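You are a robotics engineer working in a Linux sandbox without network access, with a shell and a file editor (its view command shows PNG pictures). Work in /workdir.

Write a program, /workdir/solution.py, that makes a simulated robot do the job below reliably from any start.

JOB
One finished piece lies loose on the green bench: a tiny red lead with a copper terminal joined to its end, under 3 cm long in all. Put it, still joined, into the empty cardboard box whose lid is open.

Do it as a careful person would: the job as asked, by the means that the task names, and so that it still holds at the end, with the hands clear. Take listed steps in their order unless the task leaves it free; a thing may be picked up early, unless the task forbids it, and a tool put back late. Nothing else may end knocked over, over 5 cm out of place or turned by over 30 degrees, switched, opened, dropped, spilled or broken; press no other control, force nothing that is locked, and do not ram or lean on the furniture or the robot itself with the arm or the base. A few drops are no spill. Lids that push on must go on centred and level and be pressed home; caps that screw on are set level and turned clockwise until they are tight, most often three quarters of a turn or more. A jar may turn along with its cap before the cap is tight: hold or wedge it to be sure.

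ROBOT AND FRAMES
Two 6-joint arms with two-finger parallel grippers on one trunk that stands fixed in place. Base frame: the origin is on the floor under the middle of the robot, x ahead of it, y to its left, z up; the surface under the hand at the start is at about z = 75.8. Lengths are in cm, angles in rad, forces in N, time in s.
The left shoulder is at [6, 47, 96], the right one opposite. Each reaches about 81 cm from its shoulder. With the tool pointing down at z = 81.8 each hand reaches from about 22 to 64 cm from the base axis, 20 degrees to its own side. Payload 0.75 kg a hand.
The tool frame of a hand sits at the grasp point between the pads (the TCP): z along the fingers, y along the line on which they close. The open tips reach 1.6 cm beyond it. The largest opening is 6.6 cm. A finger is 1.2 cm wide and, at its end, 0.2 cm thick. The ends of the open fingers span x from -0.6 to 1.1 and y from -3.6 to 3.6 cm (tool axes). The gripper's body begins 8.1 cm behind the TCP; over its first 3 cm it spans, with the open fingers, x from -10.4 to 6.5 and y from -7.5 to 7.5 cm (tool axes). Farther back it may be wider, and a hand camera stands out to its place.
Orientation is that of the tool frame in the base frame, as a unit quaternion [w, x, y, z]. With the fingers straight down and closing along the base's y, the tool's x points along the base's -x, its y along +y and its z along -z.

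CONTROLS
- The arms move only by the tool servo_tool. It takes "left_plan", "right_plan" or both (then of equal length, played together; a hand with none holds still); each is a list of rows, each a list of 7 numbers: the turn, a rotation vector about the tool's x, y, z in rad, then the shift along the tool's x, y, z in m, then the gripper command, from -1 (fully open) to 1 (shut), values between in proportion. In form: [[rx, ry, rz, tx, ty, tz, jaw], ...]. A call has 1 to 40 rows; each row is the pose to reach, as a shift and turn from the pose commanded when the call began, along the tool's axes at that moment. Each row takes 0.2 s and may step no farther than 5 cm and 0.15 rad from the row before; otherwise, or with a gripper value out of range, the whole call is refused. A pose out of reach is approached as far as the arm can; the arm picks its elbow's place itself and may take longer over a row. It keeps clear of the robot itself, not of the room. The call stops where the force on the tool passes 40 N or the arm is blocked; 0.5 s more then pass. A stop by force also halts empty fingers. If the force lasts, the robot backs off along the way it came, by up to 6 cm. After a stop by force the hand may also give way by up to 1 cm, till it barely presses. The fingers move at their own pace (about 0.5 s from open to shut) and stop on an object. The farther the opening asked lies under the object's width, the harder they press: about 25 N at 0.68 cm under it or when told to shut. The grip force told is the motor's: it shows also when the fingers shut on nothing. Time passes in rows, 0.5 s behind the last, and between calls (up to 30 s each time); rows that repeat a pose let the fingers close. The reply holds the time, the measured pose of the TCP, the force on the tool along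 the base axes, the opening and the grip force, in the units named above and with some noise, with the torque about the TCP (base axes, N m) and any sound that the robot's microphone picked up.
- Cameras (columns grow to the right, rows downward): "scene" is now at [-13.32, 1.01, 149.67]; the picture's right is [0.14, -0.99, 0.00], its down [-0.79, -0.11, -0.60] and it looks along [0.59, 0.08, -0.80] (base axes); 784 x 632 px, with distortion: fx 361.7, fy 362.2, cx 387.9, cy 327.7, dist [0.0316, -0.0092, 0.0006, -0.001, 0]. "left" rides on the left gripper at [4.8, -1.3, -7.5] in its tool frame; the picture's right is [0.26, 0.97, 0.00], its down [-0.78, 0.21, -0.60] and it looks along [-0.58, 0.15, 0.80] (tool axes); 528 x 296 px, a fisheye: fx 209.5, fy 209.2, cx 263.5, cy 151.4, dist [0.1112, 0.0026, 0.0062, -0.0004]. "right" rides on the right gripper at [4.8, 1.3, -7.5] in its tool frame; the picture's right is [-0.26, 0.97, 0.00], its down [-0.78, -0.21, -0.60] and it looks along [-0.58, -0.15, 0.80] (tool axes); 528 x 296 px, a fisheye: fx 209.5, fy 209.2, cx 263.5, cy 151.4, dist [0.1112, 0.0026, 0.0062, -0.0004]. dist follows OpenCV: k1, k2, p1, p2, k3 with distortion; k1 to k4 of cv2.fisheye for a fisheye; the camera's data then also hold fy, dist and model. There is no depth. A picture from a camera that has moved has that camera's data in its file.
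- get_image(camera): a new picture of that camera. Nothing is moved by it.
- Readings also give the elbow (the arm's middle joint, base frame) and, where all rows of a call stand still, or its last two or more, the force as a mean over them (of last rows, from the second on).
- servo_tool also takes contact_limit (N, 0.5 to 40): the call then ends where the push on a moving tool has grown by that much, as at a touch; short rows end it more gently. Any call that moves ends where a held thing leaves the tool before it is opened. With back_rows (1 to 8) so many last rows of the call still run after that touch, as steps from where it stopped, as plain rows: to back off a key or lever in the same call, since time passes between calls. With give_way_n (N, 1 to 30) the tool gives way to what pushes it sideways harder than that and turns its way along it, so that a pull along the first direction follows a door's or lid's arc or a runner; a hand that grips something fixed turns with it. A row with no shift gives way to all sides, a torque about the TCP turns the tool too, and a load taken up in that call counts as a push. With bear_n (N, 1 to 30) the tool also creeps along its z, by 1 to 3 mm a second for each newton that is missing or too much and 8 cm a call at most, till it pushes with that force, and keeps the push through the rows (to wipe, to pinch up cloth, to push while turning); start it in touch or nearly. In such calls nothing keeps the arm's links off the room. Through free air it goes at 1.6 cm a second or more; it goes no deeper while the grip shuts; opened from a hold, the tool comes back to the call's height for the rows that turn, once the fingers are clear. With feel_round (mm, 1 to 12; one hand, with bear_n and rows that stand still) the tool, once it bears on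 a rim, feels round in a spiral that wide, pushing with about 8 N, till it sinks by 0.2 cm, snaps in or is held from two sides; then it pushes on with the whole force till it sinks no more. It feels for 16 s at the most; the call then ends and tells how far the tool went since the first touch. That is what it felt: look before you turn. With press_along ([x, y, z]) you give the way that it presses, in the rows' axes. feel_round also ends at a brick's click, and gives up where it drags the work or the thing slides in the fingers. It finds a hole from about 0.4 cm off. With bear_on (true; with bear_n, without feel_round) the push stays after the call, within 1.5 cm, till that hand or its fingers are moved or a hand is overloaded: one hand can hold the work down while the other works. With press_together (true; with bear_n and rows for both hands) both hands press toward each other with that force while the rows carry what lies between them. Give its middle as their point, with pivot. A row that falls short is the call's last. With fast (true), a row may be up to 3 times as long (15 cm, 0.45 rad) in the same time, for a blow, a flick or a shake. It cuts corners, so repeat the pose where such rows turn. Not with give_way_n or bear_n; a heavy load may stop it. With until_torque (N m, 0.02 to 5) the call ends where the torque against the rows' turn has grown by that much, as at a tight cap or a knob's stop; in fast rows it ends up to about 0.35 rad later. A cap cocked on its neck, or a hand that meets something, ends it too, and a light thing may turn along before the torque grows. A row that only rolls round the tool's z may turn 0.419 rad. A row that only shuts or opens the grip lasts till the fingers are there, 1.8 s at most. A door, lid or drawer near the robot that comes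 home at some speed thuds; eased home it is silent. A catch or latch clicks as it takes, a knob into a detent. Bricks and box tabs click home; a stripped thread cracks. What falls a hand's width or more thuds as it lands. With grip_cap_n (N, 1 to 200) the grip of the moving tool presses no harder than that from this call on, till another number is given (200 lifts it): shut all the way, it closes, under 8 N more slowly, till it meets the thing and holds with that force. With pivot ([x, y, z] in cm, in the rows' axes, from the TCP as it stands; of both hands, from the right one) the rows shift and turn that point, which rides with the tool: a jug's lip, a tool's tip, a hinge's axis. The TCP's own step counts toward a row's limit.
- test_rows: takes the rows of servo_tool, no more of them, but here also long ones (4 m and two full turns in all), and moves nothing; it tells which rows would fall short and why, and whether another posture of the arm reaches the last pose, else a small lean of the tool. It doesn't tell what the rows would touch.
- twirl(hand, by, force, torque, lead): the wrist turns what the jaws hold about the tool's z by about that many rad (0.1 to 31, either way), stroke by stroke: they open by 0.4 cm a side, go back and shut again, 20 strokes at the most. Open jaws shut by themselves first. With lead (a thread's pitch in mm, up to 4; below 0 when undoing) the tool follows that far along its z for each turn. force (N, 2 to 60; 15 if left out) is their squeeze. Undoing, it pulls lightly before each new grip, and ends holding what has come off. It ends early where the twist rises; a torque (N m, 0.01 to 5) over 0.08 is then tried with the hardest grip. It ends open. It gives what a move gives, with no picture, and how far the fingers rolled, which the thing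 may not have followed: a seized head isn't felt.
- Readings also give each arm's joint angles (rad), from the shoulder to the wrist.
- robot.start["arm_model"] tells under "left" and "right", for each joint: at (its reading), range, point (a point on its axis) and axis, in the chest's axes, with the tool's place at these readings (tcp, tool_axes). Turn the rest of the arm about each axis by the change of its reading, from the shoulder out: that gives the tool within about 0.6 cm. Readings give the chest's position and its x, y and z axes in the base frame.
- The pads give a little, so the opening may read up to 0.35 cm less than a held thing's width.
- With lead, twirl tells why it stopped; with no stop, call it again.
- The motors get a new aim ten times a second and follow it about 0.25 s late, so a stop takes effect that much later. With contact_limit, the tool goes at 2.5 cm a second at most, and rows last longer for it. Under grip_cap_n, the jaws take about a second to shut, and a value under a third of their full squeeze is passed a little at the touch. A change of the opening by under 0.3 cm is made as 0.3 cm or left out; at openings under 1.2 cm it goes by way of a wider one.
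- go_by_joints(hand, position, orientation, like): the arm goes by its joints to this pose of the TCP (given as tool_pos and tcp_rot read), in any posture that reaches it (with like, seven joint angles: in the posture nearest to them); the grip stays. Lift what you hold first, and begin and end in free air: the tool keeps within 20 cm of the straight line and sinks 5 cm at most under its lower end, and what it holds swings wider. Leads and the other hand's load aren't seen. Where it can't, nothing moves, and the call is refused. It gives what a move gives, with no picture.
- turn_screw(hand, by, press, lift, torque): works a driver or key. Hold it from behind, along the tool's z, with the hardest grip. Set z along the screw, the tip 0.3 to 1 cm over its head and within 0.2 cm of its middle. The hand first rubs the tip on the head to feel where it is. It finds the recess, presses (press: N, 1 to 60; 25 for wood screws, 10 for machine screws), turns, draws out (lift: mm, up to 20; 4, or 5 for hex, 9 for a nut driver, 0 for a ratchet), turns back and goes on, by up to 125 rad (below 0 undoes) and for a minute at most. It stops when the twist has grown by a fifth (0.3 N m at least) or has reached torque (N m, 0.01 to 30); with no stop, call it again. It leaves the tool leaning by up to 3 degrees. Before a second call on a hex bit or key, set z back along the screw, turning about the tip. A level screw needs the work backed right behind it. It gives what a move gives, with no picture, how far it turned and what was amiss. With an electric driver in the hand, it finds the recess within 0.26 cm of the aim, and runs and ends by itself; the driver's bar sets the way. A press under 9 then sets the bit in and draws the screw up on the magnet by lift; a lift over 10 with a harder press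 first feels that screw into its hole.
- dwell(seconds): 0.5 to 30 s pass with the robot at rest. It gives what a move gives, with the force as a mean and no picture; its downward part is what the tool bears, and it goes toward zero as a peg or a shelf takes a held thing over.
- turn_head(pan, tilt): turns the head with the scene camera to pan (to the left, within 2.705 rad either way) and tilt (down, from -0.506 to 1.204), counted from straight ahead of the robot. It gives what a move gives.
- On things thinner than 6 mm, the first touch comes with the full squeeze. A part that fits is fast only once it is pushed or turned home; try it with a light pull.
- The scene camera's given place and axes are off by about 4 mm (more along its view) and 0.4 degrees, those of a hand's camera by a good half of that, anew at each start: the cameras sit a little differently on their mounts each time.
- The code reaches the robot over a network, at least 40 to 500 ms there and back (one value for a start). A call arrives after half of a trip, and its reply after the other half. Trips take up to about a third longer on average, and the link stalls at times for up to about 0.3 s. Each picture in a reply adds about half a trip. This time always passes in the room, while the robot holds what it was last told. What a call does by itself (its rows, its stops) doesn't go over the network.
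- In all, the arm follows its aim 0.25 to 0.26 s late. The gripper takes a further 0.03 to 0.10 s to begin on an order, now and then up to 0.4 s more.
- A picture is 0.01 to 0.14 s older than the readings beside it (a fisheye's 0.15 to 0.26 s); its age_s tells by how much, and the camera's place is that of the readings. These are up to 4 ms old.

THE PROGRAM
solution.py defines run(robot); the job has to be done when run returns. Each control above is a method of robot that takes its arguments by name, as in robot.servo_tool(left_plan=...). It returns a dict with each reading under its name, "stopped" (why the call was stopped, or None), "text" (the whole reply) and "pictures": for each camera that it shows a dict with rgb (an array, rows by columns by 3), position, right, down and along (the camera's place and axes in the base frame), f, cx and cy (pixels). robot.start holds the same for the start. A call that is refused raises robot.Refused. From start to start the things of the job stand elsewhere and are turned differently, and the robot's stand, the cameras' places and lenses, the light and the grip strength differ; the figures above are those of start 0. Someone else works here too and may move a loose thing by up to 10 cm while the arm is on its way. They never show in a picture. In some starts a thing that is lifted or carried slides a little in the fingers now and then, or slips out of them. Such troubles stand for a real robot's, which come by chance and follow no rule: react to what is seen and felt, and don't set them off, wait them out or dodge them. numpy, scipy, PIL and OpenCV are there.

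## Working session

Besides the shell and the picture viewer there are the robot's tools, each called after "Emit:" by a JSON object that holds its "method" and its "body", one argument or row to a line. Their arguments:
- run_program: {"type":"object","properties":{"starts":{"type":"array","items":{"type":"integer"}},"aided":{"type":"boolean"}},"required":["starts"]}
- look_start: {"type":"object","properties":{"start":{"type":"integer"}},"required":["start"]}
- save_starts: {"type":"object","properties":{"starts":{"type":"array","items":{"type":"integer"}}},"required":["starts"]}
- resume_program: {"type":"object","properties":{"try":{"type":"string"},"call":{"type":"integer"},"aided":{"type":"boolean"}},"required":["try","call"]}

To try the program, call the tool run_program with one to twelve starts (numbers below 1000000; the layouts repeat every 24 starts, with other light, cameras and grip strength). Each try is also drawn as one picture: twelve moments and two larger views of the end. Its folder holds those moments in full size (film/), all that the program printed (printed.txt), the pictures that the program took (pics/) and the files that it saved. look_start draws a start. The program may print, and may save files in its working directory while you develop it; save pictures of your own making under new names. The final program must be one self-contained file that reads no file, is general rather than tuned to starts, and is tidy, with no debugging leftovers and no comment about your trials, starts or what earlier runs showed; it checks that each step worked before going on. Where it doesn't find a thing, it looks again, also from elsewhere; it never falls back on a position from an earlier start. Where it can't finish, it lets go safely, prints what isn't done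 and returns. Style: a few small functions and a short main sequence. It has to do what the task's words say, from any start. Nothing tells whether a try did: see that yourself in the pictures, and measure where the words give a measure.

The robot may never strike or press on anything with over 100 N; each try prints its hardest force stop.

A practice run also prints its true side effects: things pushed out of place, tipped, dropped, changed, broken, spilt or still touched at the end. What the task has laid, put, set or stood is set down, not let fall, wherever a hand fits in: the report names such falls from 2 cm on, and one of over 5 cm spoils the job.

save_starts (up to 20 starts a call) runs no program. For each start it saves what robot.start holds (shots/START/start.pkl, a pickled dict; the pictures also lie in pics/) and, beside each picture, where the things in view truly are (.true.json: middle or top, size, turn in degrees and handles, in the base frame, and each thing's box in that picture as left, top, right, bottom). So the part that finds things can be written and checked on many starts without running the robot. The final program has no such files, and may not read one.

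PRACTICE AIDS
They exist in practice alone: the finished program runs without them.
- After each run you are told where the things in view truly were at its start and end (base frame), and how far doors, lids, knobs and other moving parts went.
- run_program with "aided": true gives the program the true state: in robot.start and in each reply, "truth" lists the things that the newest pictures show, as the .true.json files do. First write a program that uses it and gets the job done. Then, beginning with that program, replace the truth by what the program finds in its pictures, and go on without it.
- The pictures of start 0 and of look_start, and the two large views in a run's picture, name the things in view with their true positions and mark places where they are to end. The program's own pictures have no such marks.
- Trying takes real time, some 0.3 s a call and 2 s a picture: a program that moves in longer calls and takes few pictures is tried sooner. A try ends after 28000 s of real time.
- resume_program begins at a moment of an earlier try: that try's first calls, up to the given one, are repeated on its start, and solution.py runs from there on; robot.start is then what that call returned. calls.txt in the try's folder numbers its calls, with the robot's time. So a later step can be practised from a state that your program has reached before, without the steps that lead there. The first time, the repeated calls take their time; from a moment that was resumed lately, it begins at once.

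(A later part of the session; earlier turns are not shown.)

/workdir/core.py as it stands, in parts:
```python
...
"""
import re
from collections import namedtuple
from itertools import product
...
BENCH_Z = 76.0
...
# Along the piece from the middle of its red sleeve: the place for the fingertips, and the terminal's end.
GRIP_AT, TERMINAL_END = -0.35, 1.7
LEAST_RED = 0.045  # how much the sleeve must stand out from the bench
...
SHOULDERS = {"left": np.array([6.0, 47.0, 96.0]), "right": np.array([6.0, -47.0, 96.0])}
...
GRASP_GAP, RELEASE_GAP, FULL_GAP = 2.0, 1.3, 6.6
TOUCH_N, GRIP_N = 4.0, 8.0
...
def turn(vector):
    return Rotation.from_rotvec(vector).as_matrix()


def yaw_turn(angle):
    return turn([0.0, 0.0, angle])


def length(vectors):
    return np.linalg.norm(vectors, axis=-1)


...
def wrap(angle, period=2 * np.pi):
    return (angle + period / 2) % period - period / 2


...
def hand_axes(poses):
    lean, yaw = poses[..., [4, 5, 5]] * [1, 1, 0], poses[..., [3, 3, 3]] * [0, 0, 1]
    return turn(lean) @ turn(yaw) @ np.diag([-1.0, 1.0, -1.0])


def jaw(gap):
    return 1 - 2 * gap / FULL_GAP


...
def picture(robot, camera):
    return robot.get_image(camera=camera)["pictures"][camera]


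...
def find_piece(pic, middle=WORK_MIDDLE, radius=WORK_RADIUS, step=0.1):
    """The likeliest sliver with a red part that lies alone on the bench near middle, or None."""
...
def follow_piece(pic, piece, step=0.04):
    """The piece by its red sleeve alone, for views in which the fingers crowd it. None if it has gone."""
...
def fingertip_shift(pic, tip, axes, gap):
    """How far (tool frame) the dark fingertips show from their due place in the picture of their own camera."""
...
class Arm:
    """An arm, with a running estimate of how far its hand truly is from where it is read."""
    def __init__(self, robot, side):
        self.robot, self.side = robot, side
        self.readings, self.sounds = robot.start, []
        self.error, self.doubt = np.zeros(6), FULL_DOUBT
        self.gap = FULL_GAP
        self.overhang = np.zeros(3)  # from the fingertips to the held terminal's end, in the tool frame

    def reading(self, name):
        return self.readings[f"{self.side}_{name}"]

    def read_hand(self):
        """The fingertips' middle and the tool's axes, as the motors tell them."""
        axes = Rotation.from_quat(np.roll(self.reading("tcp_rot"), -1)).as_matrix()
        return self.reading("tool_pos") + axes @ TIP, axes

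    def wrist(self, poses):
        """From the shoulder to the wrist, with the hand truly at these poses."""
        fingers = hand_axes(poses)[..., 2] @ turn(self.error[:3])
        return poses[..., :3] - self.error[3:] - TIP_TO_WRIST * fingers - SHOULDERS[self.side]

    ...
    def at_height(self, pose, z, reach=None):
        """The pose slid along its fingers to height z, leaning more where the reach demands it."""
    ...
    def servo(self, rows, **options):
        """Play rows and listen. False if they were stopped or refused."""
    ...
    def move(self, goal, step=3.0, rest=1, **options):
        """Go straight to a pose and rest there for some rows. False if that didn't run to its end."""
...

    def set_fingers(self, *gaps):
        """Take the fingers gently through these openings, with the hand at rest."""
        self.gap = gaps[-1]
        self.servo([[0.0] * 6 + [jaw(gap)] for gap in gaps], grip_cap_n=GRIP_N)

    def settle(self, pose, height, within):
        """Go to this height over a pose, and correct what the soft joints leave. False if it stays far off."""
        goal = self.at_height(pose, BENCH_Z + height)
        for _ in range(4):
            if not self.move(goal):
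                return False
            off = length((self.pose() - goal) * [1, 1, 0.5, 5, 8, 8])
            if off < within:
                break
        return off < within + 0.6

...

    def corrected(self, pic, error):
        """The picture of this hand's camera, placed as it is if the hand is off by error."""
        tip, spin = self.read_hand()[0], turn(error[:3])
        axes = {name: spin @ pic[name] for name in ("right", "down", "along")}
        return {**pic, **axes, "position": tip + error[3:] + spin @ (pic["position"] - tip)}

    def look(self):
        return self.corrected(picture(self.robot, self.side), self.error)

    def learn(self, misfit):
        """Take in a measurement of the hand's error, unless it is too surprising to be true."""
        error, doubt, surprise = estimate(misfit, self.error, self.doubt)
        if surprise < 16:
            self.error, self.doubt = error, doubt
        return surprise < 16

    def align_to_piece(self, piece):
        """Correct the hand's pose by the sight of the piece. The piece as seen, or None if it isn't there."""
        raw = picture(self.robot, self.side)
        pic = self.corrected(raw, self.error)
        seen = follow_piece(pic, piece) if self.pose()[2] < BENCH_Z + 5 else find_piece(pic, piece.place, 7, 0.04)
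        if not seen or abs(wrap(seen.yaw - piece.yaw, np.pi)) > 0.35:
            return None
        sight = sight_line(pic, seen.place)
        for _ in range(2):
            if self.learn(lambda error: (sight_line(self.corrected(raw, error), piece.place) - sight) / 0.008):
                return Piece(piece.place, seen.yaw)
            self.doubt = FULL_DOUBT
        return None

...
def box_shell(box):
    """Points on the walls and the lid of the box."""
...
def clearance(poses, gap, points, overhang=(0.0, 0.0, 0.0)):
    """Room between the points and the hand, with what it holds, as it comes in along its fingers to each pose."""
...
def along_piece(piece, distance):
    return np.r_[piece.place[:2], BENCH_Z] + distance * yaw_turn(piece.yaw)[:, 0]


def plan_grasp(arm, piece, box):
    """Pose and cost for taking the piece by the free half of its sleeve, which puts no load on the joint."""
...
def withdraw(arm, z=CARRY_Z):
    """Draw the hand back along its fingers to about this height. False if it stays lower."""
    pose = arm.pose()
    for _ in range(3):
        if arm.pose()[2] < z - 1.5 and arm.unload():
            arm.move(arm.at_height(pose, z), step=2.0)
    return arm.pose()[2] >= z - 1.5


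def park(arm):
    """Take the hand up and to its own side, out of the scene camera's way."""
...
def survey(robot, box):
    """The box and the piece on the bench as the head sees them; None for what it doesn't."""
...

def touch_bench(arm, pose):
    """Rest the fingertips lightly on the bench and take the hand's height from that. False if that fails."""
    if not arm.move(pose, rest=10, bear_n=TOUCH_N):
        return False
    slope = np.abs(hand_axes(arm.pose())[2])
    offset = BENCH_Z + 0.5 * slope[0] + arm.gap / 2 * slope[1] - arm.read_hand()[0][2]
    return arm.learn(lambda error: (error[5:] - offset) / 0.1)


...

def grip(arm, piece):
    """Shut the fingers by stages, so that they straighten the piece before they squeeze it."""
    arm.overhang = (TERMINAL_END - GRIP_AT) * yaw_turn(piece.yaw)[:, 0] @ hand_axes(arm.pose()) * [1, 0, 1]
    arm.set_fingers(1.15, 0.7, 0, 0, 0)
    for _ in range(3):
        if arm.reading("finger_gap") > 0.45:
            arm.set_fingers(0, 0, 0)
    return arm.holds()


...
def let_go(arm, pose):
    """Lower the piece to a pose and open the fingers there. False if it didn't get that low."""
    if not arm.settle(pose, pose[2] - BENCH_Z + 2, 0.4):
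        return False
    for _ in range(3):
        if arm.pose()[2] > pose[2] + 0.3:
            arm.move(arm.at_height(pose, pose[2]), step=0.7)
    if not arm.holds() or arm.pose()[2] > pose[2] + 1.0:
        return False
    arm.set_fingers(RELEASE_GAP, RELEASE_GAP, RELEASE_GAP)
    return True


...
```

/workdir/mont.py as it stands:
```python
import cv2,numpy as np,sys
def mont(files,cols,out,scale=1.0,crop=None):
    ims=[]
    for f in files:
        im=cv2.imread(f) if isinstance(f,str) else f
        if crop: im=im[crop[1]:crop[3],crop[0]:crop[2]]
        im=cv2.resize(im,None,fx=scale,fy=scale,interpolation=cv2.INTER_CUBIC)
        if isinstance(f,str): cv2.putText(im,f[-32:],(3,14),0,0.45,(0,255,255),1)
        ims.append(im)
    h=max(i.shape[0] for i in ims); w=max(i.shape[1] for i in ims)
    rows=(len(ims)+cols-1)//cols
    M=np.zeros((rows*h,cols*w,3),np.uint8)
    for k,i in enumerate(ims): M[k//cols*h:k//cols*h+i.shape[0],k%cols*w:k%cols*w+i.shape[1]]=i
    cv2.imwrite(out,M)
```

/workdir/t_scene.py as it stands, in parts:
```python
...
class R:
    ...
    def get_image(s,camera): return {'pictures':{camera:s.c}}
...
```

View /workdir/v/a.png

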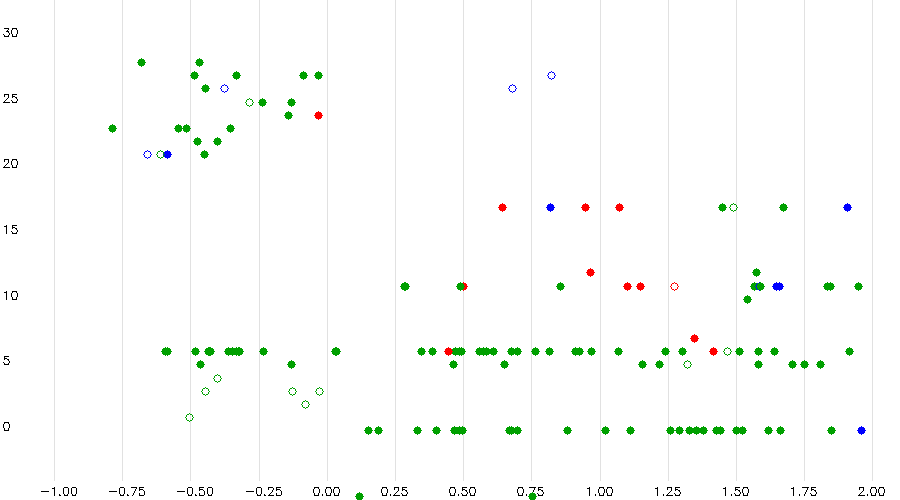

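```bash
cd /workdir && cat > solution.py <<'EOF'
def run(robot):
    def show(tag, r):
        t = {x['name'].split()[-1]: x for x in robot.get_image(camera='left').get('truth') or []}
        print(tag, [(k[0], t[k]['centre'], t[k].get('tilt'), t[k].get('yaw')) for k in ('terminal', 'lead') if k in t], r['left_finger_gap'], r['left_grasp_force'], r['left_tool_pos'], repr(r.get('heard')))
    J = lambda g: 1 - 2 * g / 6.6
    show('start', robot.servo_tool(left_plan=[[0] * 6 + [J(2.0)]], grip_cap_n=8))
    for g in (1.15, 0.7, 0, 0, 2.0):
        show(g, robot.servo_tool(left_plan=[[0] * 6 + [J(g)]], grip_cap_n=8))
EOF
```

```text
(no output)
```

Emit:
{"method": "resume_program", "body": {
  "try": "020_start20",
  "call": 55,
  "aided": true
}}

```text
start 20: the program ran to its end; ended at 82 s after 12 calls; force stops 0; side effects: none; picture: runs/024_start20/film.png
truly, at the start (base frame, cm): packing box middle [54.2, 3.3, 79.2], turned -36.0 degrees; packing box lid middle [62.5, 14.8, 86.4], turned to 150.0 degrees (shut 0.0, open 150.0); parts scoop middle [57.3, -29.0, 77.6], turned -45.0 degrees; parts scale tare button middle [66.4, -9.1, 77.9], slid to -0.0 (shut 0.0, open 0.2)
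truly, at the end (base frame, cm): joined copper terminal middle [43.3, -1.9, 76.3], turned -32.0 degrees; packing box middle [54.5, 3.1, 79.2], turned -34.0 degrees; joined red lead middle [44.3, -2.5, 76.2], turned -32.0 degrees; packing box lid middle [62.5, 15.0, 86.4], turned to 150.0 degrees (shut 0.0, open 150.0); parts scoop middle [57.3, -29.0, 77.6], turned -45.0 degrees; parts scale middle [76.4, -11.3, 76.9], turned -135.0 degrees; earphone cord middle [79.4, 21.3, 76.1]; power bank middle [72.5, 29.4, 77.1], turned -143.0 degrees
truly, parts that move: packing box lid turns from 0 (shut) to 150 (open) degrees: 150 at the start, 150 to 150 on the way, 150 at the end; parts scale tare button slides from 0 (shut) to 2 (open) mm: -0 at the start, -0 to -0 on the way, -0 at the end
start [('t', [43.8, -1.4, 76.3], 87, -45.0), ('l', [44.7, -2.1, 76.2], 87, -45.0)] 2.0 0.1 [44.81, -1.54, 77.78] None
1.15 [('t', [43.8, -1.4, 76.3], 87, -47.0), ('l', [44.6, -2.2, 76.2], 87, -47.0)] 1.34 0.9 [44.69, -1.61, 77.79] None
0.7 [('t', [43.6, -1.6, 76.3], 90, 35.0), ('l', [44.3, -2.5, 76.2], 90, 35.0)] 0.64 0.7 [44.65, -1.62, 77.77] None
0 [('t', [43.3, -2.0, 76.3], 90, 65.0), ('l', [44.3, -2.5, 76.2], 90, 66.0)] 0.24 17.6 [44.63, -1.61, 77.79] None
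0 [('t', [43.3, -2.0, 76.3], 90, 63.0), ('l', [44.3, -2.5, 76.2], 90, 64.0)] 0.24 17.8 [44.63, -1.6, 77.79] None
2.0 [('t', [43.3, -1.9, 76.3], 87, -32.0), ('l', [44.3, -2.5, 76.2], 87, -32.0)] 2.0 0.1 [44.94, -1.15, 77.78] None
```

```bash
cd /workdir && python - <<'EOF'
import glob
from mont import mont
r=sorted(glob.glob('runs/*_start20'))[-1]; fs=sorted(glob.glob(r+'/pics/*_left.png'))[-6:]
mont(fs,6,'v/a.png',2.6,crop=(215,60,315,160))
EOF
```

```text
(no output)
```

View /workdir/v/a.png

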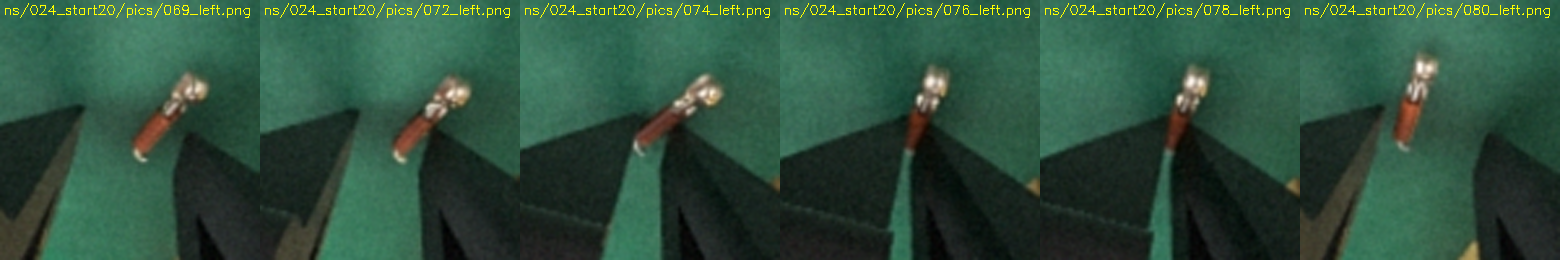

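```bash
cd /workdir && python - <<'EOF'
s=open('core.py').read()
def rep(a,b,n=1):
    global s
    assert s.count(a)==n,(s.count(a),a)
    s=s.replace(a,b)
def between(a,b,new):
    global s
    i=s.index(a); j=s.index(b,i); s=s[:i]+new+s[j:]
rep('import re\n','')
rep('GRIP_AT, TERMINAL_END = -0.35, 1.7','GRIP_AT, TERMINAL_END = -0.3, 1.7')
rep('''        self.sounds += re.findall(r"\\b(?:pop|snap)\\b", self.readings["text"])
''','''        self.sounds += [sound for sound in self.readings.get("heard", "").split(", ") if sound in ("pop", "snap")]
''')
rep('''        self.gap = FULL_GAP
        self.overhang''','''        self.camera_shift = np.zeros(3)  # of the hand's camera on its mount, in the tool frame
        self.gap = FULL_GAP
        self.overhang''')
between('    def corrected(self','    def look(self','''    def corrected(self, pic, error):
        """The picture of this hand's camera, placed as it is if the hand is off by error."""
        (tip, axes), spin = self.read_hand(), turn(error[:3])
        position = tip + error[3:] + spin @ (pic["position"] + axes @ self.camera_shift - tip)
        return {**pic, "position": position, **{name: spin @ pic[name] for name in ("right", "down", "along")}}

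''')
rep('''    def align_to_piece(self''','''    def align_to_fingers(self):
        """Correct the camera's place on the hand by the sight of the open fingertips."""
        pic = picture(self.robot, self.side)
        self.camera_shift = -fingertip_shift(pic, *self.read_hand(), self.reading("finger_gap"))

    def align_to_piece(self''')
rep('arm.move(arm.at_height(pose, z), step=2.0)','arm.move(arm.at_height(pose, z), step=1.3)')
between('def touch_bench(','def grip(','''def touch_bench(arm, aim):
    """Rest the fingertips lightly on the bench and take the hand's height from that. False if that fails."""
    if not arm.move(arm.at_height(aim, arm.pose()[2]), rest=10, bear_n=TOUCH_N):
        return False
    slope = np.abs(hand_axes(arm.pose())[2])
    offset = BENCH_Z + 0.5 * slope[0] + arm.gap / 2 * slope[1] - arm.read_hand()[0][2]
    return arm.learn(lambda error: (error[5:] - offset) / 0.1)


def close_in(arm, piece, grasp):
    """From above, rest the fingertips on the bench at either side of the sleeve. The piece as seen, or None."""
    aim = grasp.copy()
    for attempt in range(8):
        if not (withdraw(arm, BENCH_Z + 3) and arm.settle(aim, 3.0, 0.5)):
            return None
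        arm.align_to_fingers()
        seen = (arm.align_to_piece(piece) and arm.settle(aim, 1.0, 0.25) and arm.align_to_piece(piece)
                and touch_bench(arm, aim) and follow_piece(arm.look(), piece))
        if not seen:
            return None
        miss = (along_piece(seen, GRIP_AT) - arm.pose()[:3]) * [1, 1, 0]
        if np.all(np.abs(miss @ yaw_turn(seen.yaw))[:2] < np.array([0.17, 0.35]) + 0.02 * attempt):
            return seen
        aim[:3] += 0.7 * miss
    return None


''')
rep('''    arm.set_fingers(1.15, 0.7, 0, 0, 0)
    for _ in range(3):
        if arm.reading("finger_gap") > 0.45:
            arm.set_fingers(0, 0, 0)
''','''    for gap in (1.3, 0.88, 0.46, 0, 0):
        arm.set_fingers(gap)
''')
between('    def set_fingers(self','    def settle(self','''    def set_fingers(self, gap):
        """Take the fingers gently to this opening, with the hand at rest."""
        self.gap = gap
        self.servo([[0.0] * 6 + [jaw(gap)]] * 2, grip_cap_n=GRIP_N)

''')
rep('arm.set_fingers(RELEASE_GAP, RELEASE_GAP, RELEASE_GAP)','arm.set_fingers(RELEASE_GAP)')
open('core.py','w').write(s)
EOF
cat > exp4_tail.py <<'EOF'


# ================================================================ closing experiment
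import pickle
np.set_printoptions(suppress=True, precision=2, linewidth=200)
class _Proxy:
    def __init__(s, r): s.r = r; s.start = r.start; s.Refused = r.Refused; s.sounds = []; s.truth = {}; s.touches = 0
    def __getattr__(s, n):
        def call(**k):
            r = getattr(s.r, n)(**k)
            if 'truth' in r: s.truth = {x['name'].split()[-1]: x for x in r['truth'] or []}
            if r.get('heard'): s.sounds.append(r['heard'])
            if r.get('stopped'): s.sounds.append('STOP ' + r['stopped'][30:70])
            s.touches += 'bear_n' in k
            return r
        return call
    def take(s):
        x, s.sounds = s.sounds, []
        return ','.join(x) or '-'
    def state(s):
        return [(s.truth[n]['tilt'], s.truth[n]['yaw'], s.truth[n]['centre']) if n in s.truth else None for n in ('terminal', 'lead')]

def close_a(arm):
    arm.gap = 0; arm.servo([[0] * 6 + [jaw(g)] for g in (1.15, 0.7, 0, 0, 0)], grip_cap_n=8); arm.set_fingers(0)
def close_b(arm):
    for g in (1.15, 0.7, 0, 0): arm.set_fingers(g)
def close_c(arm):
    for g in (1.3, 0.88, 0.46, 0, 0): arm.set_fingers(g)

def run(robot):
    robot = _Proxy(robot)
    arms = [Arm(robot, side) for side in SHOULDERS]
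    rng = np.random.default_rng(int(abs(robot.start['left_tool_pos'][0] * 1000 + robot.start['right_tool_pos'][1] * 100)) + SEED)
    log = []; lines = []; k = 0
    try:
      for attempt in range(5):
        for arm in arms: park(arm)
        box, piece = survey(robot, None)
        if not piece: lines.append('lost'); return
        arm = min(arms, key=lambda a: plan_grasp(a, piece, box)[1])
        arm.gap = GRASP_GAP
        for height in (17, 11.0, 7.5):
            grasp, _ = plan_grasp(arm, piece, box)
            piece = arm.settle(grasp, height, 1.0) and arm.align_to_piece(piece)
            if not piece: lines.append('moved'); break
        while piece and k < CYCLES:
            closer, skew, dip, side = CHOOSE(rng)
            arm.gap = GRASP_GAP
            piece = find_piece(arm.look(), piece.place, 5, 0.04)
            if not piece: lines.append('unseen'); break
            grasp, _ = plan_grasp(arm, piece, box)
            dirn = yaw_turn(piece.yaw)
            trial = grasp.copy(); trial[3] += skew
            trial[4:] = dip * dirn[:2, 1] + side * dirn[:2, 0]
            if length(arm.wrist(trial)) < 58 and clearance(trial[None], 2, box_shell(box))[0] > 1.8: grasp = trial
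            robot.touches = 0
            arm.settle(grasp, 4.0, 1.0)
            piece = arm.align_to_piece(piece)
            seen = piece and close_in(arm, piece, grasp)
            if not seen: lines.append('close_in failed after %d touches' % robot.touches); break
            pose = arm.pose(); ax = hand_axes(pose); off = (pose[:3] - seen.place) @ yaw_turn(seen.yaw)
            s0, st0 = robot.take(), robot.state()
            closer(arm)
            s1 = robot.take(); g, f = arm.reading('finger_gap'), arm.reading('grasp_force')
            withdraw(arm, BENCH_Z + 3)
            p2 = arm.look(); s2, st2 = robot.take(), robot.state()
            for _ in range(2):
                if arm.pose()[2] > BENCH_Z + 0.9: arm.move(arm.at_height(pose, BENCH_Z + 0.6), step=1.0)
            arm.set_fingers(RELEASE_GAP)
            s3 = robot.take(); arm.gap = GRASP_GAP
            withdraw(arm, BENCH_Z + 5)
            bend = (st2[0][0] - st2[1][0], st2[0][1] - st2[1][1]) if all(st2) else None
            lines.append('%d %s %s n%d at %.2f/%.2f skew %.0f dip %.0f side %.0f gap %.2f F %.0f tilt0 %s tilt %s bend %s z %s |%s|%s|%s|%s' % (k, closer.__name__[-1], arm.side[0], robot.touches, off[0], off[1], np.degrees(wrap(pose[3] - piece.yaw)), -np.degrees(ax[:, 2] @ yaw_turn(seen.yaw)[:, 0]), np.degrees(ax[2, 1]), g, f, st0[1] and st0[1][0], st2[1] and st2[1][0], bend, (st2[0] or st2[1] or [0, 0, [0, 0, 0]])[2][2], s0, s1, s2, s3))
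            k += 1; log.append((lines[-1], p2))
            snd = [x for x in ','.join((s0, s1, s2, s3)).replace(' ', '').split(',') if x in ('pop', 'snap')]
            if snd[-1:] == ['pop']: return
        if k == CYCLES: return
    finally:
        pickle.dump(log, open('log.pkl', 'wb')); open('lines.txt', 'w').write('\n'.join(lines) + '\n'); print(k, 'cycles')
EOF
cat > plan2.py <<'EOF'
SEED, CYCLES = 1, 18
def CHOOSE(rng):
    return (close_a, close_b, close_c)[rng.integers(3)], rng.uniform(-0.28, 0.28), rng.uniform(0.2, 0.46), 0.0
EOF
cat core.py exp4_tail.py plan2.py > solution.py && python -c "import solution"
```

```text
(no output)
```

Emit:
{"method": "run_program", "body": {
  "starts": [7,11,21,25,31,35],
  "aided": true
}}

```text
start 7: the program ran to its end; ended at 501 s after 450 calls; force stops 0; side effects: none; picture: runs/025_start7/film.png
truly, at the start (base frame, cm): joined copper terminal middle [32.0, -10.0, 76.3], turned 0.0 degrees; packing box middle [32.8, 13.1, 79.2], turned -40.0 degrees; packing box lid middle [41.9, 24.1, 86.4], turned to 150.0 degrees (shut 0.0, open 150.0); joined red lead middle [33.1, -9.9, 76.2], turned 0.0 degrees; power bank middle [30.5, 32.0, 77.1], turned -98.0 degrees; earphone cord middle [41.1, 31.2, 76.1]; parts scale tare button middle [53.4, 0.5, 77.9], slid to -0.0 (shut 0.0, open 0.2); used blue glove middle [41.7, 42.0, 81.3]; teal scrap pail middle [41.4, 42.4, 81.3], turned -90.0 degrees; parts scoop middle [61.0, -20.0, 77.6], turned 0.0 degrees; earphone middle [34.3, 41.2, 76.7], turned -85.0 degrees; parts scale middle [62.0, 6.0, 76.9], turned -90.0 degrees
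truly, at the end (base frame, cm): joined copper terminal middle [32.7, -1.2, 76.2], turned -132.0 degrees; packing box middle [32.8, 13.1, 79.2], turned -40.0 degrees; joined red lead middle [33.4, -2.0, 76.2], turned -133.0 degrees; parts scale tare button middle [53.4, 0.5, 77.9], slid to -0.0 (shut 0.0, open 0.2); packing box lid middle [41.9, 24.1, 86.4], turned to 150.0 degrees (shut 0.0, open 150.0); parts scale middle [62.0, 6.0, 76.9], turned -90.0 degrees; used blue glove middle [41.7, 42.0, 81.3]; tea bottle cap middle [48.3, 55.7, 93.3], turned -162.0 degrees; power bank middle [30.5, 32.0, 77.1], turned -98.0 degrees; teal scrap pail middle [41.4, 42.4, 81.3], turned -90.0 degrees; parts scoop middle [61.0, -20.0, 77.6], turned 0.0 degrees; earphone middle [34.3, 41.2, 76.7], turned -85.0 degrees; earphone cord middle [41.1, 31.2, 76.1]; phone middle [35.6, 54.8, 76.4], turned -102.0 degrees; tea bottle middle [48.3, 55.7, 85.0], turned -162.0 degrees
truly, parts that move: packing box lid turns from 0 (shut) to 150 (open) degrees: 150 at the start, 150 to 150 on the way, 150 at the end; parts scale tare button slides from 0 (shut) to 2 (open) mm: -0 at the start, -0 to -0 on the way, -0 at the end
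18 cycles

start 11: the program ran to its end; ended at 438 s after 412 calls; force stops 3, the hardest at 40 N; side effects: none; picture: runs/025_start11/film.png
truly, at the start (base frame, cm): joined copper terminal middle [32.0, -15.0, 76.3], turned 0.0 degrees; packing box middle [34.4, 13.2, 79.2], turned -88.0 degrees; packing box lid middle [48.7, 13.6, 86.4], turned to 150.0 degrees (shut 0.0, open 150.0); power bank middle [30.5, 27.0, 77.1], turned -98.0 degrees; earphone cord middle [41.1, 26.2, 76.1]; joined red lead middle [33.1, -14.9, 76.2], turned 0.0 degrees; used blue glove middle [41.7, 37.0, 81.3]; teal scrap pail middle [41.4, 37.4, 81.3], turned -90.0 degrees; earphone middle [34.3, 36.2, 76.7], turned -85.0 degrees; parts scale tare button middle [53.4, -4.5, 77.9], slid to -0.0 (shut 0.0, open 0.2); parts scale middle [62.0, 1.0, 76.9], turned -90.0 degrees; tea bottle cap middle [48.3, 50.7, 93.3], turned -162.0 degrees; tea bottle middle [48.3, 50.7, 85.0], turned -162.0 degrees
truly, at the end (base frame, cm): joined copper terminal middle [27.0, -19.0, 76.3], turned 66.0 degrees; packing box middle [34.4, 13.2, 79.2], turned -88.0 degrees; joined red lead middle [27.4, -18.0, 76.2], turned 66.0 degrees; tea bottle cap middle [48.3, 50.7, 93.3], turned -162.0 degrees; parts scale tare button middle [53.4, -4.5, 77.9], slid to -0.0 (shut 0.0, open 0.2); used blue glove middle [41.7, 37.0, 81.3]; teal scrap pail middle [41.4, 37.4, 81.3], turned -90.0 degrees; earphone middle [34.3, 36.2, 76.7], turned -85.0 degrees; phone middle [35.6, 49.8, 76.4], turned -102.0 degrees; power bank middle [30.5, 27.0, 77.1], turned -98.0 degrees; parts scoop middle [61.0, -25.0, 77.6], turned 0.0 degrees; tea bottle middle [48.3, 50.7, 85.0], turned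 -162.0 degrees; earphone cord middle [41.1, 26.2, 76.1]; packing box lid middle [48.7, 13.6, 86.4], turned to 150.0 degrees (shut 0.0, open 150.0); parts scale middle [62.0, 1.0, 76.9], turned -90.0 degrees; nipper handle middle [32.9, 68.3, 76.5], turned to -0.0 degrees (shut 0.0, open 13.0)
truly, parts that move: packing box lid turns from 0 (shut) to 150 (open) degrees: 150 at the start, 150 to 150 on the way, 150 at the end; parts scale tare button slides from 0 (shut) to 2 (open) mm: -0 at the start, -0 to -0 on the way, -0 at the end; nipper handle turns from 0 (shut) to 13 (open) degrees: -0 at the start, -0 to -0 on the way, -0 at the end
15 cycles

start 21: the program ran to its end; ended at 51 s after 46 calls; force stops 0; side effects: lead was pushed out of place; lead came off; picture: runs/025_start21/film.png
truly, at the start (base frame, cm): packing box middle [31.9, 1.1, 79.2], turned 80.0 degrees; packing box lid middle [17.8, 3.5, 86.4], turned to 150.0 degrees (shut 0.0, open 150.0); parts scale tare button middle [48.4, -4.5, 77.9], slid to -0.0 (shut 0.0, open 0.2); power bank middle [25.5, 27.0, 77.1], turned -98.0 degrees; earphone jack middle [46.6, 20.0, 76.3], turned -90.0 degrees; earphone cord middle [36.1, 26.2, 76.1]; parts scale middle [57.0, 1.0, 76.9], turned -90.0 degrees; parts scoop middle [56.0, -25.0, 77.6], turned 0.0 degrees; used blue glove middle [36.7, 37.0, 81.3]
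truly, at the end (base frame, cm): joined copper terminal middle [27.1, -14.1, 76.1], turned -132.0 degrees; packing box middle [31.9, 1.1, 79.2], turned 80.0 degrees; joined red lead middle [27.7, -14.9, 76.2], turned -100.0 degrees; packing box lid middle [17.8, 3.5, 86.4], turned to 150.0 degrees (shut 0.0, open 150.0); parts scale tare button middle [48.4, -4.5, 77.9], slid to -0.0 (shut 0.0, open 0.2); tea bottle cap middle [43.3, 50.7, 93.3], turned -162.0 degrees; used blue glove middle [36.7, 37.0, 81.3]; teal scrap pail middle [36.4, 37.4, 81.3], turned -90.0 degrees; parts scoop middle [56.0, -25.0, 77.6], turned 0.0 degrees; earphone middle [29.3, 36.2, 76.7], turned -85.0 degrees; tea bottle middle [43.3, 50.7, 85.0], turned -162.0 degrees; phone middle [30.6, 49.8, 76.4], turned -102.0 degrees; power bank middle [25.5, 27.0, 77.1], turned -98.0 degrees; parts scale middle [57.0, 1.0, 76.9], turned -90.0 degrees; earphone cord middle [36.1, 26.2, 76.1]; nipper handle middle [27.9, 68.3, 76.5], turned to -0.0 degrees (shut 0.0, open 13.0)
truly, parts that move: packing box lid turns from 0 (shut) to 150 (open) degrees: 150 at the start, 150 to 150 on the way, 150 at the end; parts scale tare button slides from 0 (shut) to 2 (open) mm: -0 at the start, -0 to -0 on the way, -0 at the end; nipper handle turns from 0 (shut) to 13 (open) degrees: -0 at the start, -0 to -0 on the way, -0 at the end
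1 cycles

start 25: the program ran to its end; ended at 486 s after 474 calls; force stops 1, the hardest at 40 N; side effects: none; picture: runs/025_start25/film.png
truly, at the start (base frame, cm): packing box middle [37.4, 8.5, 79.2], turned -6.0 degrees; packing box lid middle [39.0, 22.7, 86.4], turned to 150.0 degrees (shut 0.0, open 150.0); parts scale tare button middle [53.4, 0.5, 77.9], slid to -0.0 (shut 0.0, open 0.2); power bank middle [30.5, 32.0, 77.1], turned -98.0 degrees; earphone cord middle [41.1, 31.2, 76.1]; parts scoop middle [61.0, -20.0, 77.6], turned 0.0 degrees; earphone jack middle [51.6, 25.0, 76.3], turned -90.0 degrees; used blue glove middle [41.7, 42.0, 81.3]; parts scale middle [62.0, 6.0, 76.9], turned -90.0 degrees; teal scrap pail middle [41.4, 42.4, 81.3], turned -90.0 degrees; earphone middle [34.3, 41.2, 76.7], turned -85.0 degrees
truly, at the end (base frame, cm): joined copper terminal middle [28.3, -14.0, 76.3], turned 37.0 degrees; packing box middle [37.4, 8.5, 79.2], turned -6.0 degrees; joined red lead middle [29.2, -13.3, 76.2], turned 37.0 degrees; parts scale tare button middle [53.4, 0.5, 77.9], slid to -0.0 (shut 0.0, open 0.2); used blue glove middle [41.7, 42.0, 81.3]; packing box lid middle [39.0, 22.7, 86.4], turned to 150.0 degrees (shut 0.0, open 150.0); tea bottle cap middle [48.3, 55.7, 93.3], turned -162.0 degrees; teal scrap pail middle [41.4, 42.4, 81.3], turned -90.0 degrees; power bank middle [30.5, 32.0, 77.1], turned -98.0 degrees; earphone middle [34.3, 41.2, 76.7], turned -85.0 degrees; parts scoop middle [61.0, -20.0, 77.6], turned 0.0 degrees; phone middle [35.6, 54.8, 76.4], turned -102.0 degrees; tea bottle middle [48.3, 55.7, 85.0], turned -162.0 degrees; earphone cord middle [41.1, 31.2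, 76.1]; parts scale middle [62.0, 6.0, 76.9], turned -90.0 degrees
truly, parts that move: packing box lid turns from 0 (shut) to 150 (open) degrees: 150 at the start, 150 to 150 on the way, 150 at the end; parts scale tare button slides from 0 (shut) to 2 (open) mm: -0 at the start, -0 to -0 on the way, -0 at the end
18 cycles

start 31: the program ran to its end; ended at 413 s after 338 calls; force stops 0; side effects: none; picture: runs/025_start31/film.png
truly, at the start (base frame, cm): packing box middle [32.8, 13.1, 79.2], turned -40.0 degrees; packing box lid middle [41.9, 24.1, 86.4], turned to 150.0 degrees (shut 0.0, open 150.0); joined red lead middle [33.1, -9.9, 76.2], turned 0.0 degrees; power bank middle [30.5, 32.0, 77.1], turned -98.0 degrees; earphone cord middle [41.1, 31.2, 76.1]; parts scale tare button middle [53.4, 0.5, 77.9], slid to -0.0 (shut 0.0, open 0.2); earphone jack middle [51.6, 25.0, 76.3], turned -90.0 degrees; used blue glove middle [41.7, 42.0, 81.3]; parts scoop middle [61.0, -20.0, 77.6], turned 0.0 degrees; teal scrap pail middle [41.4, 42.4, 81.3], turned -90.0 degrees; parts scale middle [62.0, 6.0, 76.9], turned -90.0 degrees; earphone middle [34.3, 41.2, 76.7], turned -85.0 degrees
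truly, at the end (base frame, cm): packing box middle [32.8, 13.1, 79.2], turned -40.0 degrees; joined red lead middle [27.7, -9.9, 76.2], turned 88.0 degrees; used blue glove middle [41.7, 42.0, 81.3]; tea bottle cap middle [48.3, 55.7, 93.3], turned -162.0 degrees; teal scrap pail middle [41.4, 42.4, 81.3], turned -90.0 degrees; power bank middle [30.5, 32.0, 77.1], turned -98.0 degrees; packing box lid middle [41.9, 24.1, 86.4], turned to 150.0 degrees (shut 0.0, open 150.0); earphone middle [34.3, 41.2, 76.7], turned -85.0 degrees; parts scale tare button middle [53.4, 0.5, 77.9], slid to -0.0 (shut 0.0, open 0.2); phone middle [35.6, 54.8, 76.4], turned -102.0 degrees; tea bottle middle [48.3, 55.7, 85.0], turned -162.0 degrees; earphone cord middle [41.1, 31.2, 76.1]; parts scoop middle [61.0, -20.0, 77.6], turned 0.0 degrees; parts scale middle [62.0, 6.0, 76.9], turned -90.0 degrees; earphone jack middle [51.6, 25.0, 76.3], turned -90.0 degrees
truly, parts that move: packing box lid turns from 0 (shut) to 150 (open) degrees: 150 at the start, 150 to 150 on the way, 150 at the end; parts scale tare button slides from 0 (shut) to 2 (open) mm: -0 at the start, -0 to -0 on the way, -0 at the end
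13 cycles

start 35: the program ran to its end; ended at 471 s after 461 calls; force stops 0; side effects: none; picture: runs/025_start35/film.png
truly, at the start (base frame, cm): joined copper terminal middle [32.0, -15.0, 76.3], turned 0.0 degrees; packing box middle [34.4, 13.2, 79.2], turned -88.0 degrees; packing box lid middle [48.7, 13.6, 86.4], turned to 150.0 degrees (shut 0.0, open 150.0); joined red lead middle [33.1, -14.9, 76.2], turned 0.0 degrees; power bank middle [30.5, 27.0, 77.1], turned -98.0 degrees; earphone cord middle [41.1, 26.2, 76.1]; parts scale tare button middle [53.4, -4.5, 77.9], slid to -0.0 (shut 0.0, open 0.2); used blue glove middle [41.7, 37.0, 81.3]; teal scrap pail middle [41.4, 37.4, 81.3], turned -90.0 degrees; parts scoop middle [61.0, -25.0, 77.6], turned 0.0 degrees; earphone middle [34.3, 36.2, 76.7], turned -85.0 degrees; parts scale middle [62.0, 1.0, 76.9], turned -90.0 degrees; tea bottle cap middle [48.3, 50.7, 93.3], turned -162.0 degrees
truly, at the end (base frame, cm): joined copper terminal middle [26.5, -16.4, 76.2], turned 105.0 degrees; packing box middle [34.4, 13.2, 79.2], turned -88.0 degrees; tea bottle cap middle [48.3, 50.7, 93.3], turned -162.0 degrees; used blue glove middle [41.7, 37.0, 81.3]; teal scrap pail middle [41.4, 37.4, 81.3], turned -90.0 degrees; earphone middle [34.3, 36.2, 76.7], turned -85.0 degrees; power bank middle [30.5, 27.0, 77.1], turned -98.0 degrees; phone middle [35.6, 49.8, 76.4], turned -102.0 degrees; tea bottle middle [48.3, 50.7, 85.0], turned -162.0 degrees; earphone cord middle [41.1, 26.2, 76.1]; joined red lead middle [27.5, -16.0, 76.2], turned 105.0 degrees; nipper handle middle [32.9, 68.3, 76.5], turned to -0.0 degrees (shut 0.0, open 13.0); packing box lid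 middle [48.7, 13.6, 86.4], turned to 150.0 degrees (shut 0.0, open 150.0)
truly, parts that move: packing box lid turns from 0 (shut) to 150 (open) degrees: 150 at the start, 150 to 150 on the way, 150 at the end; parts scale tare button slides from 0 (shut) to 2 (open) mm: -0 at the start, -0 to -0 on the way, -0 at the end; nipper handle turns from 0 (shut) to 13 (open) degrees: -0 at the start, -0 to -0 on the way, -0 at the end
16 cycles
```

```bash
cd /workdir && for r in runs/025_*; do echo $r; cat $r/lines.txt | sed 's/ gap / g/; s/skew/sk/; s/ side [-0-9]*//; s/tilt0 /t/; s/ tilt /-/; s/|-|-|-|-$//; s/bend //'; done
```

```text
runs/025_start11
0 a r n1 at -0.44/-0.14 sk 178 dip 22 g0.25 F 14 t87-93 (0, 0.0) z 79.3 
1 b r n1 at -0.29/-0.09 sk 163 dip 15 g0.25 F 17 t87-91 (0, 0.0) z 79.4 
2 c r n1 at -0.33/-0.14 sk -180 dip 21 g0.28 F 9 t87-88 (0, -1.0) z 79.2 
3 b r n1 at -0.23/-0.13 sk -168 dip 12 g0.30 F 16 t87-96 (0, 0.0) z 79.4 
4 b r n1 at -0.21/-0.20 sk 178 dip 25 g0.25 F 14 t87-96 (0, 0.0) z 79.5 
5 c r n1 at -0.28/-0.15 sk 167 dip 20 g0.00 F 19 t87-87 (0, 0.0) z 76.3 |-|STOP  the force on the tool passed its limit |-|-
6 c r n1 at -0.47/-0.03 sk -170 dip 12 g0.28 F 9 t87-91 (0, 1.0) z 79.3 
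7 a r n1 at -0.15/-0.08 sk -167 dip 13 g0.28 F 8 t89-92 (0, 0.0) z 79.3 
8 c r n1 at -0.27/-0.13 sk 174 dip 16 g0.28 F 8 t89-89 (0, 0.0) z 79.1 
9 a r n1 at -0.32/-0.11 sk 174 dip 13 g0.30 F 8 t89-89 (0, 0.0) z 79.3 
10 a r n1 at -0.45/0.01 sk 175 dip 21 g0.28 F 10 t89-89 (0, 0.0) z 79.1 
11 b r n1 at -0.23/-0.13 sk -167 dip 12 g0.28 F 8 t89-89 (0, 0.0) z 79.3 
close_in failed after 0 touches
12 c r n1 at -0.33/0.10 sk -171 dip 20 g0.28 F 9 t89-105 (0, 0.0) z 79.4 |-|STOP  the force on the tool passed its limit |-|-
close_in failed after 0 touches
close_in failed after 0 touches
13 b r n1 at -0.41/-0.06 sk -170 dip 19 g0.25 F 14 t89-92 (0, 0.0) z 79.2 
14 b r n1 at -0.42/0.06 sk 168 dip 21 g0.23 F 18 t89-89 (0, 0.0) z 79.0 |-|STOP  the force on the tool passed its limit |-|-
close_in failed after 0 touches
close_in failed after 0 touches
runs/025_start21
0 c r n2 at -0.34/0.16 sk 172 dip 17 g0.28 F 10 t87-97 (4, 0.0) z 79.5 |-|-|-|pop
runs/025_start25
0 c r n1 at -0.25/-0.19 sk -174 dip 24 g0.24 F 8 t87-90 (0, 0.0) z 79.3 
1 c r n1 at -0.33/-0.08 sk -177 dip 21 g0.26 F 9 t87-87 (0, 0.0) z 79.2 
2 a r n1 at -0.30/-0.15 sk 168 dip 25 g0.22 F 8 t87-90 (0, 0.0) z 76.3 |-|-|STOP  the held thing left the tool; the comma|-
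3 b r n1 at -0.39/-0.03 sk -165 dip 16 g0.26 F 9 t90-89 (0, -1.0) z 79.5 
4 c r n3 at -0.38/-0.15 sk -173 dip 24 g0.26 F 9 t87-88 (0, 0.0) z 79.2 
5 b r n1 at -0.26/0.04 sk -164 dip 23 g0.26 F 7 t87-89 (0, 1.0) z 79.1 
6 b r n1 at -0.42/-0.05 sk 179 dip 25 g0.26 F 11 t87-87 (0, 0.0) z 79.2 
7 c r n1 at -0.35/0.04 sk -174 dip 20 g0.29 F 8 t87-87 (0, 0.0) z 79.2 
8 b r n1 at -0.29/-0.00 sk 178 dip 24 g0.29 F 9 t87-86 (0, 0.0) z 79.3 
9 b r n1 at -0.31/0.04 sk -165 dip 24 g0.26 F 9 t87-89 (0, 0.0) z 79.1 |-|STOP  the force on the tool passed its limit |-|-
10 a r n2 at -0.39/0.03 sk -170 dip 24 g0.29 F 8 t89-97 (0, 0.0) z 79.6 
11 b r n1 at -0.35/-0.17 sk 175 dip 19 g0.26 F 10 t87-87 (0, 0.0) z 79.3 
12 b r n1 at -0.20/-0.01 sk 177 dip 24 g0.29 F 8 t87-87 (0, 0.0) z 79.2 
13 c r n1 at -0.44/-0.18 sk 176 dip 20 g0.29 F 9 t87-86 (0, 0.0) z 79.4 
14 c r n2 at -0.17/0.03 sk -174 dip 14 g0.26 F 9 t87-88 (0, 0.0) z 79.6 
15 c r n1 at -0.36/0.21 sk -172 dip 12 g0.34 F 8 t87-86 (0, 0.0) z 79.3 
16 a r n1 at -0.23/0.10 sk 168 dip 21 g0.26 F 9 t87-89 (0, 2.0) z 79.3 
17 c r n2 at -0.20/-0.02 sk 167 dip 13 g0.26 F 8 t87-87 (0, 0.0) z 79.4 
runs/025_start31
0 a r n1 at -0.33/-0.22 sk -172 dip 16 g0.25 F 15 t87-89 (0, 1.0) z 79.2 
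1 c r n1 at -0.30/-0.30 sk -171 dip 20 g0.27 F 10 t87-88 (0, 0.0) z 79.1 
2 c r n1 at -0.36/-0.02 sk 176 dip 13 g0.34 F 9 t87-87 (0, -1.0) z 79.4 
3 c r n1 at -0.41/-0.29 sk -179 dip 15 g0.27 F 10 t87-95 (0, -1.0) z 79.5 
4 a r n1 at -0.33/-0.18 sk 175 dip 16 g0.25 F 15 t87-95 (0, 0.0) z 79.5 
5 c r n1 at -0.18/-0.25 sk 175 dip 25 g0.27 F 10 t87-91 (0, -1.0) z 79.2 
6 b r n1 at -0.46/-0.24 sk 175 dip 13 g0.25 F 16 t87-96 (0, 1.0) z 79.5 
7 c r n1 at -0.16/0.04 sk -168 dip 17 g0.27 F 9 t87-89 (0, 1.0) z 79.4 
8 b r n1 at -0.21/-0.02 sk 178 dip 13 g0.27 F 10 t89-89 (0, 0.0) z 79.2 
9 a r n1 at -0.18/-0.31 sk 173 dip 17 g0.27 F 10 t89-89 (0, 0.0) z 79.2 
10 b r n2 at -0.20/0.00 sk -176 dip 14 g0.29 F 6 t89-89 (0, 0.0) z 79.2 
11 b r n1 at -0.23/0.00 sk -179 dip 16 g0.25 F 13 t89-89 (0, 0.0) z 79.2 
12 a r n1 at -0.40/-0.12 sk 173 dip 12 g0.27 F 8 t89-92 (0, 0.0) z 79.4 
unseen
moved
moved
moved
moved
runs/025_start35
0 a r n2 at -0.24/0.08 sk -175 dip 19 g0.24 F 18 t87-89 (0, 1.0) z 79.4 
1 a r n1 at -0.28/-0.14 sk 175 dip 18 g0.26 F 16 t89-93 (0, 0.0) z 79.2 
2 c r n1 at -0.23/-0.19 sk 171 dip 19 g0.29 F 9 t89-89 (0, 0.0) z 79.2 
3 c r n1 at -0.39/-0.02 sk -168 dip 18 g0.29 F 8 t89-89 (0, 0.0) z 79.3 
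4 b r n2 at -0.46/-0.02 sk -177 dip 24 g0.30 F 5 t89-91 (0, 0.0) z 79.2 
5 a r n2 at -0.24/-0.11 sk -159 dip 17 g0.00 F 7 t89-89 (0, 0.0) z 76.2 
6 a r n1 at -0.45/-0.22 sk -180 dip 19 g0.26 F 15 t89-89 (0, 0.0) z 79.2 
7 c r n1 at -0.37/-0.13 sk 171 dip 16 g0.27 F 9 t89-89 (0, 0.0) z 79.2 
8 b r n1 at -0.43/-0.06 sk -178 dip 22 g0.29 F 8 t89-90 (0, 0.0) z 79.1 
9 c r n1 at -0.38/-0.10 sk 180 dip 15 g0.29 F 9 t89-91 (0, 0.0) z 79.1 
10 a r n3 at -0.36/-0.05 sk 173 dip 16 g0.26 F 16 t89-94 (0, 0.0) z 79.2 
11 b r n3 at -0.26/-0.07 sk -168 dip 12 g0.26 F 13 t87-89 (0, -1.0) z 79.4 
12 b r n2 at -0.16/0.04 sk -164 dip 23 g0.29 F 8 t87-90 (0, 0.0) z 79.4 
13 b r n1 at -0.33/-0.10 sk 172 dip 16 g0.27 F 10 t89-100 (0, 0.0) z 79.5 
14 c r n1 at -0.31/-0.12 sk 172 dip 17 g0.27 F 8 t89-89 (0, 0.0) z 79.1 
15 a r n1 at -0.40/-0.07 sk -179 dip 12 g0.29 F 8 t89-89 (0, 0.0) z 79.2 
unseen
lost
runs/025_start7
0 b r n2 at -0.48/-0.24 sk 174 dip 15 g0.26 F 13 t87-92 (0, 1.0) z 79.4 
1 c r n1 at -0.25/-0.02 sk -176 dip 25 g0.26 F 8 t87-87 (0, 0.0) z 79.2 
2 c r n1 at -0.21/-0.16 sk 170 dip 24 g0.30 F 8 t87-88 (0, -1.0) z 79.4 
3 b r n2 at -0.23/-0.09 sk 166 dip 23 g0.22 F 14 t87-90 (0, 0.0) z 76.3 |-|-|STOP  the held thing left the tool; the comma|-
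4 a r n2 at -0.16/0.09 sk 166 dip 16 g0.30 F 8 t90-90 (0, 17.0) z 78.9 
5 a r n1 at -0.18/-0.04 sk 167 dip 22 g0.26 F 8 t87-90 (0, 1.0) z 78.9 
6 a r n1 at -0.27/0.09 sk -177 dip 15 g0.26 F 8 t87-87 (0, 17.0) z 78.7 
7 b r n1 at -0.25/-0.06 sk -173 dip 17 g0.26 F 10 t87-89 (0, 34.0) z 78.6 
8 a r n1 at -0.20/0.04 sk 169 dip 14 g0.30 F 6 t87-89 (0, 18.0) z 78.8 
9 a r n1 at -0.27/-0.06 sk -179 dip 20 g0.30 F 8 t86-86 (0, 0.0) z 78.6 
10 a r n1 at -0.33/0.05 sk 177 dip 14 g0.30 F 8 t86-89 (0, 0.0) z 78.9 
11 a r n2 at -0.25/-0.06 sk -171 dip 21 g0.26 F 9 t89-89 (0, 0.0) z 78.5 
12 a r n1 at -0.23/0.11 sk 180 dip 19 g0.26 F 10 t90-92 (0, 0.0) z 78.8 
13 a r n1 at -0.31/-0.00 sk -175 dip 5 g0.30 F 9 t90-90 (0, 0.0) z 78.6 
14 a r n1 at -0.28/-0.01 sk -166 dip 17 g0.22 F 8 t89-89 (0, 57.0) z 78.5 
15 a r n1 at -0.32/-0.14 sk -174 dip 13 g0.30 F 6 t90-91 (0, 0.0) z 78.5 
16 c r n1 at -0.39/0.13 sk -176 dip 5 g0.30 F 8 t90-90 (0, 0.0) z 78.7 
17 a r n1 at -0.36/0.15 sk 175 dip 5 g0.26 F 8 t86-87 (0, 1.0) z 78.7 
```

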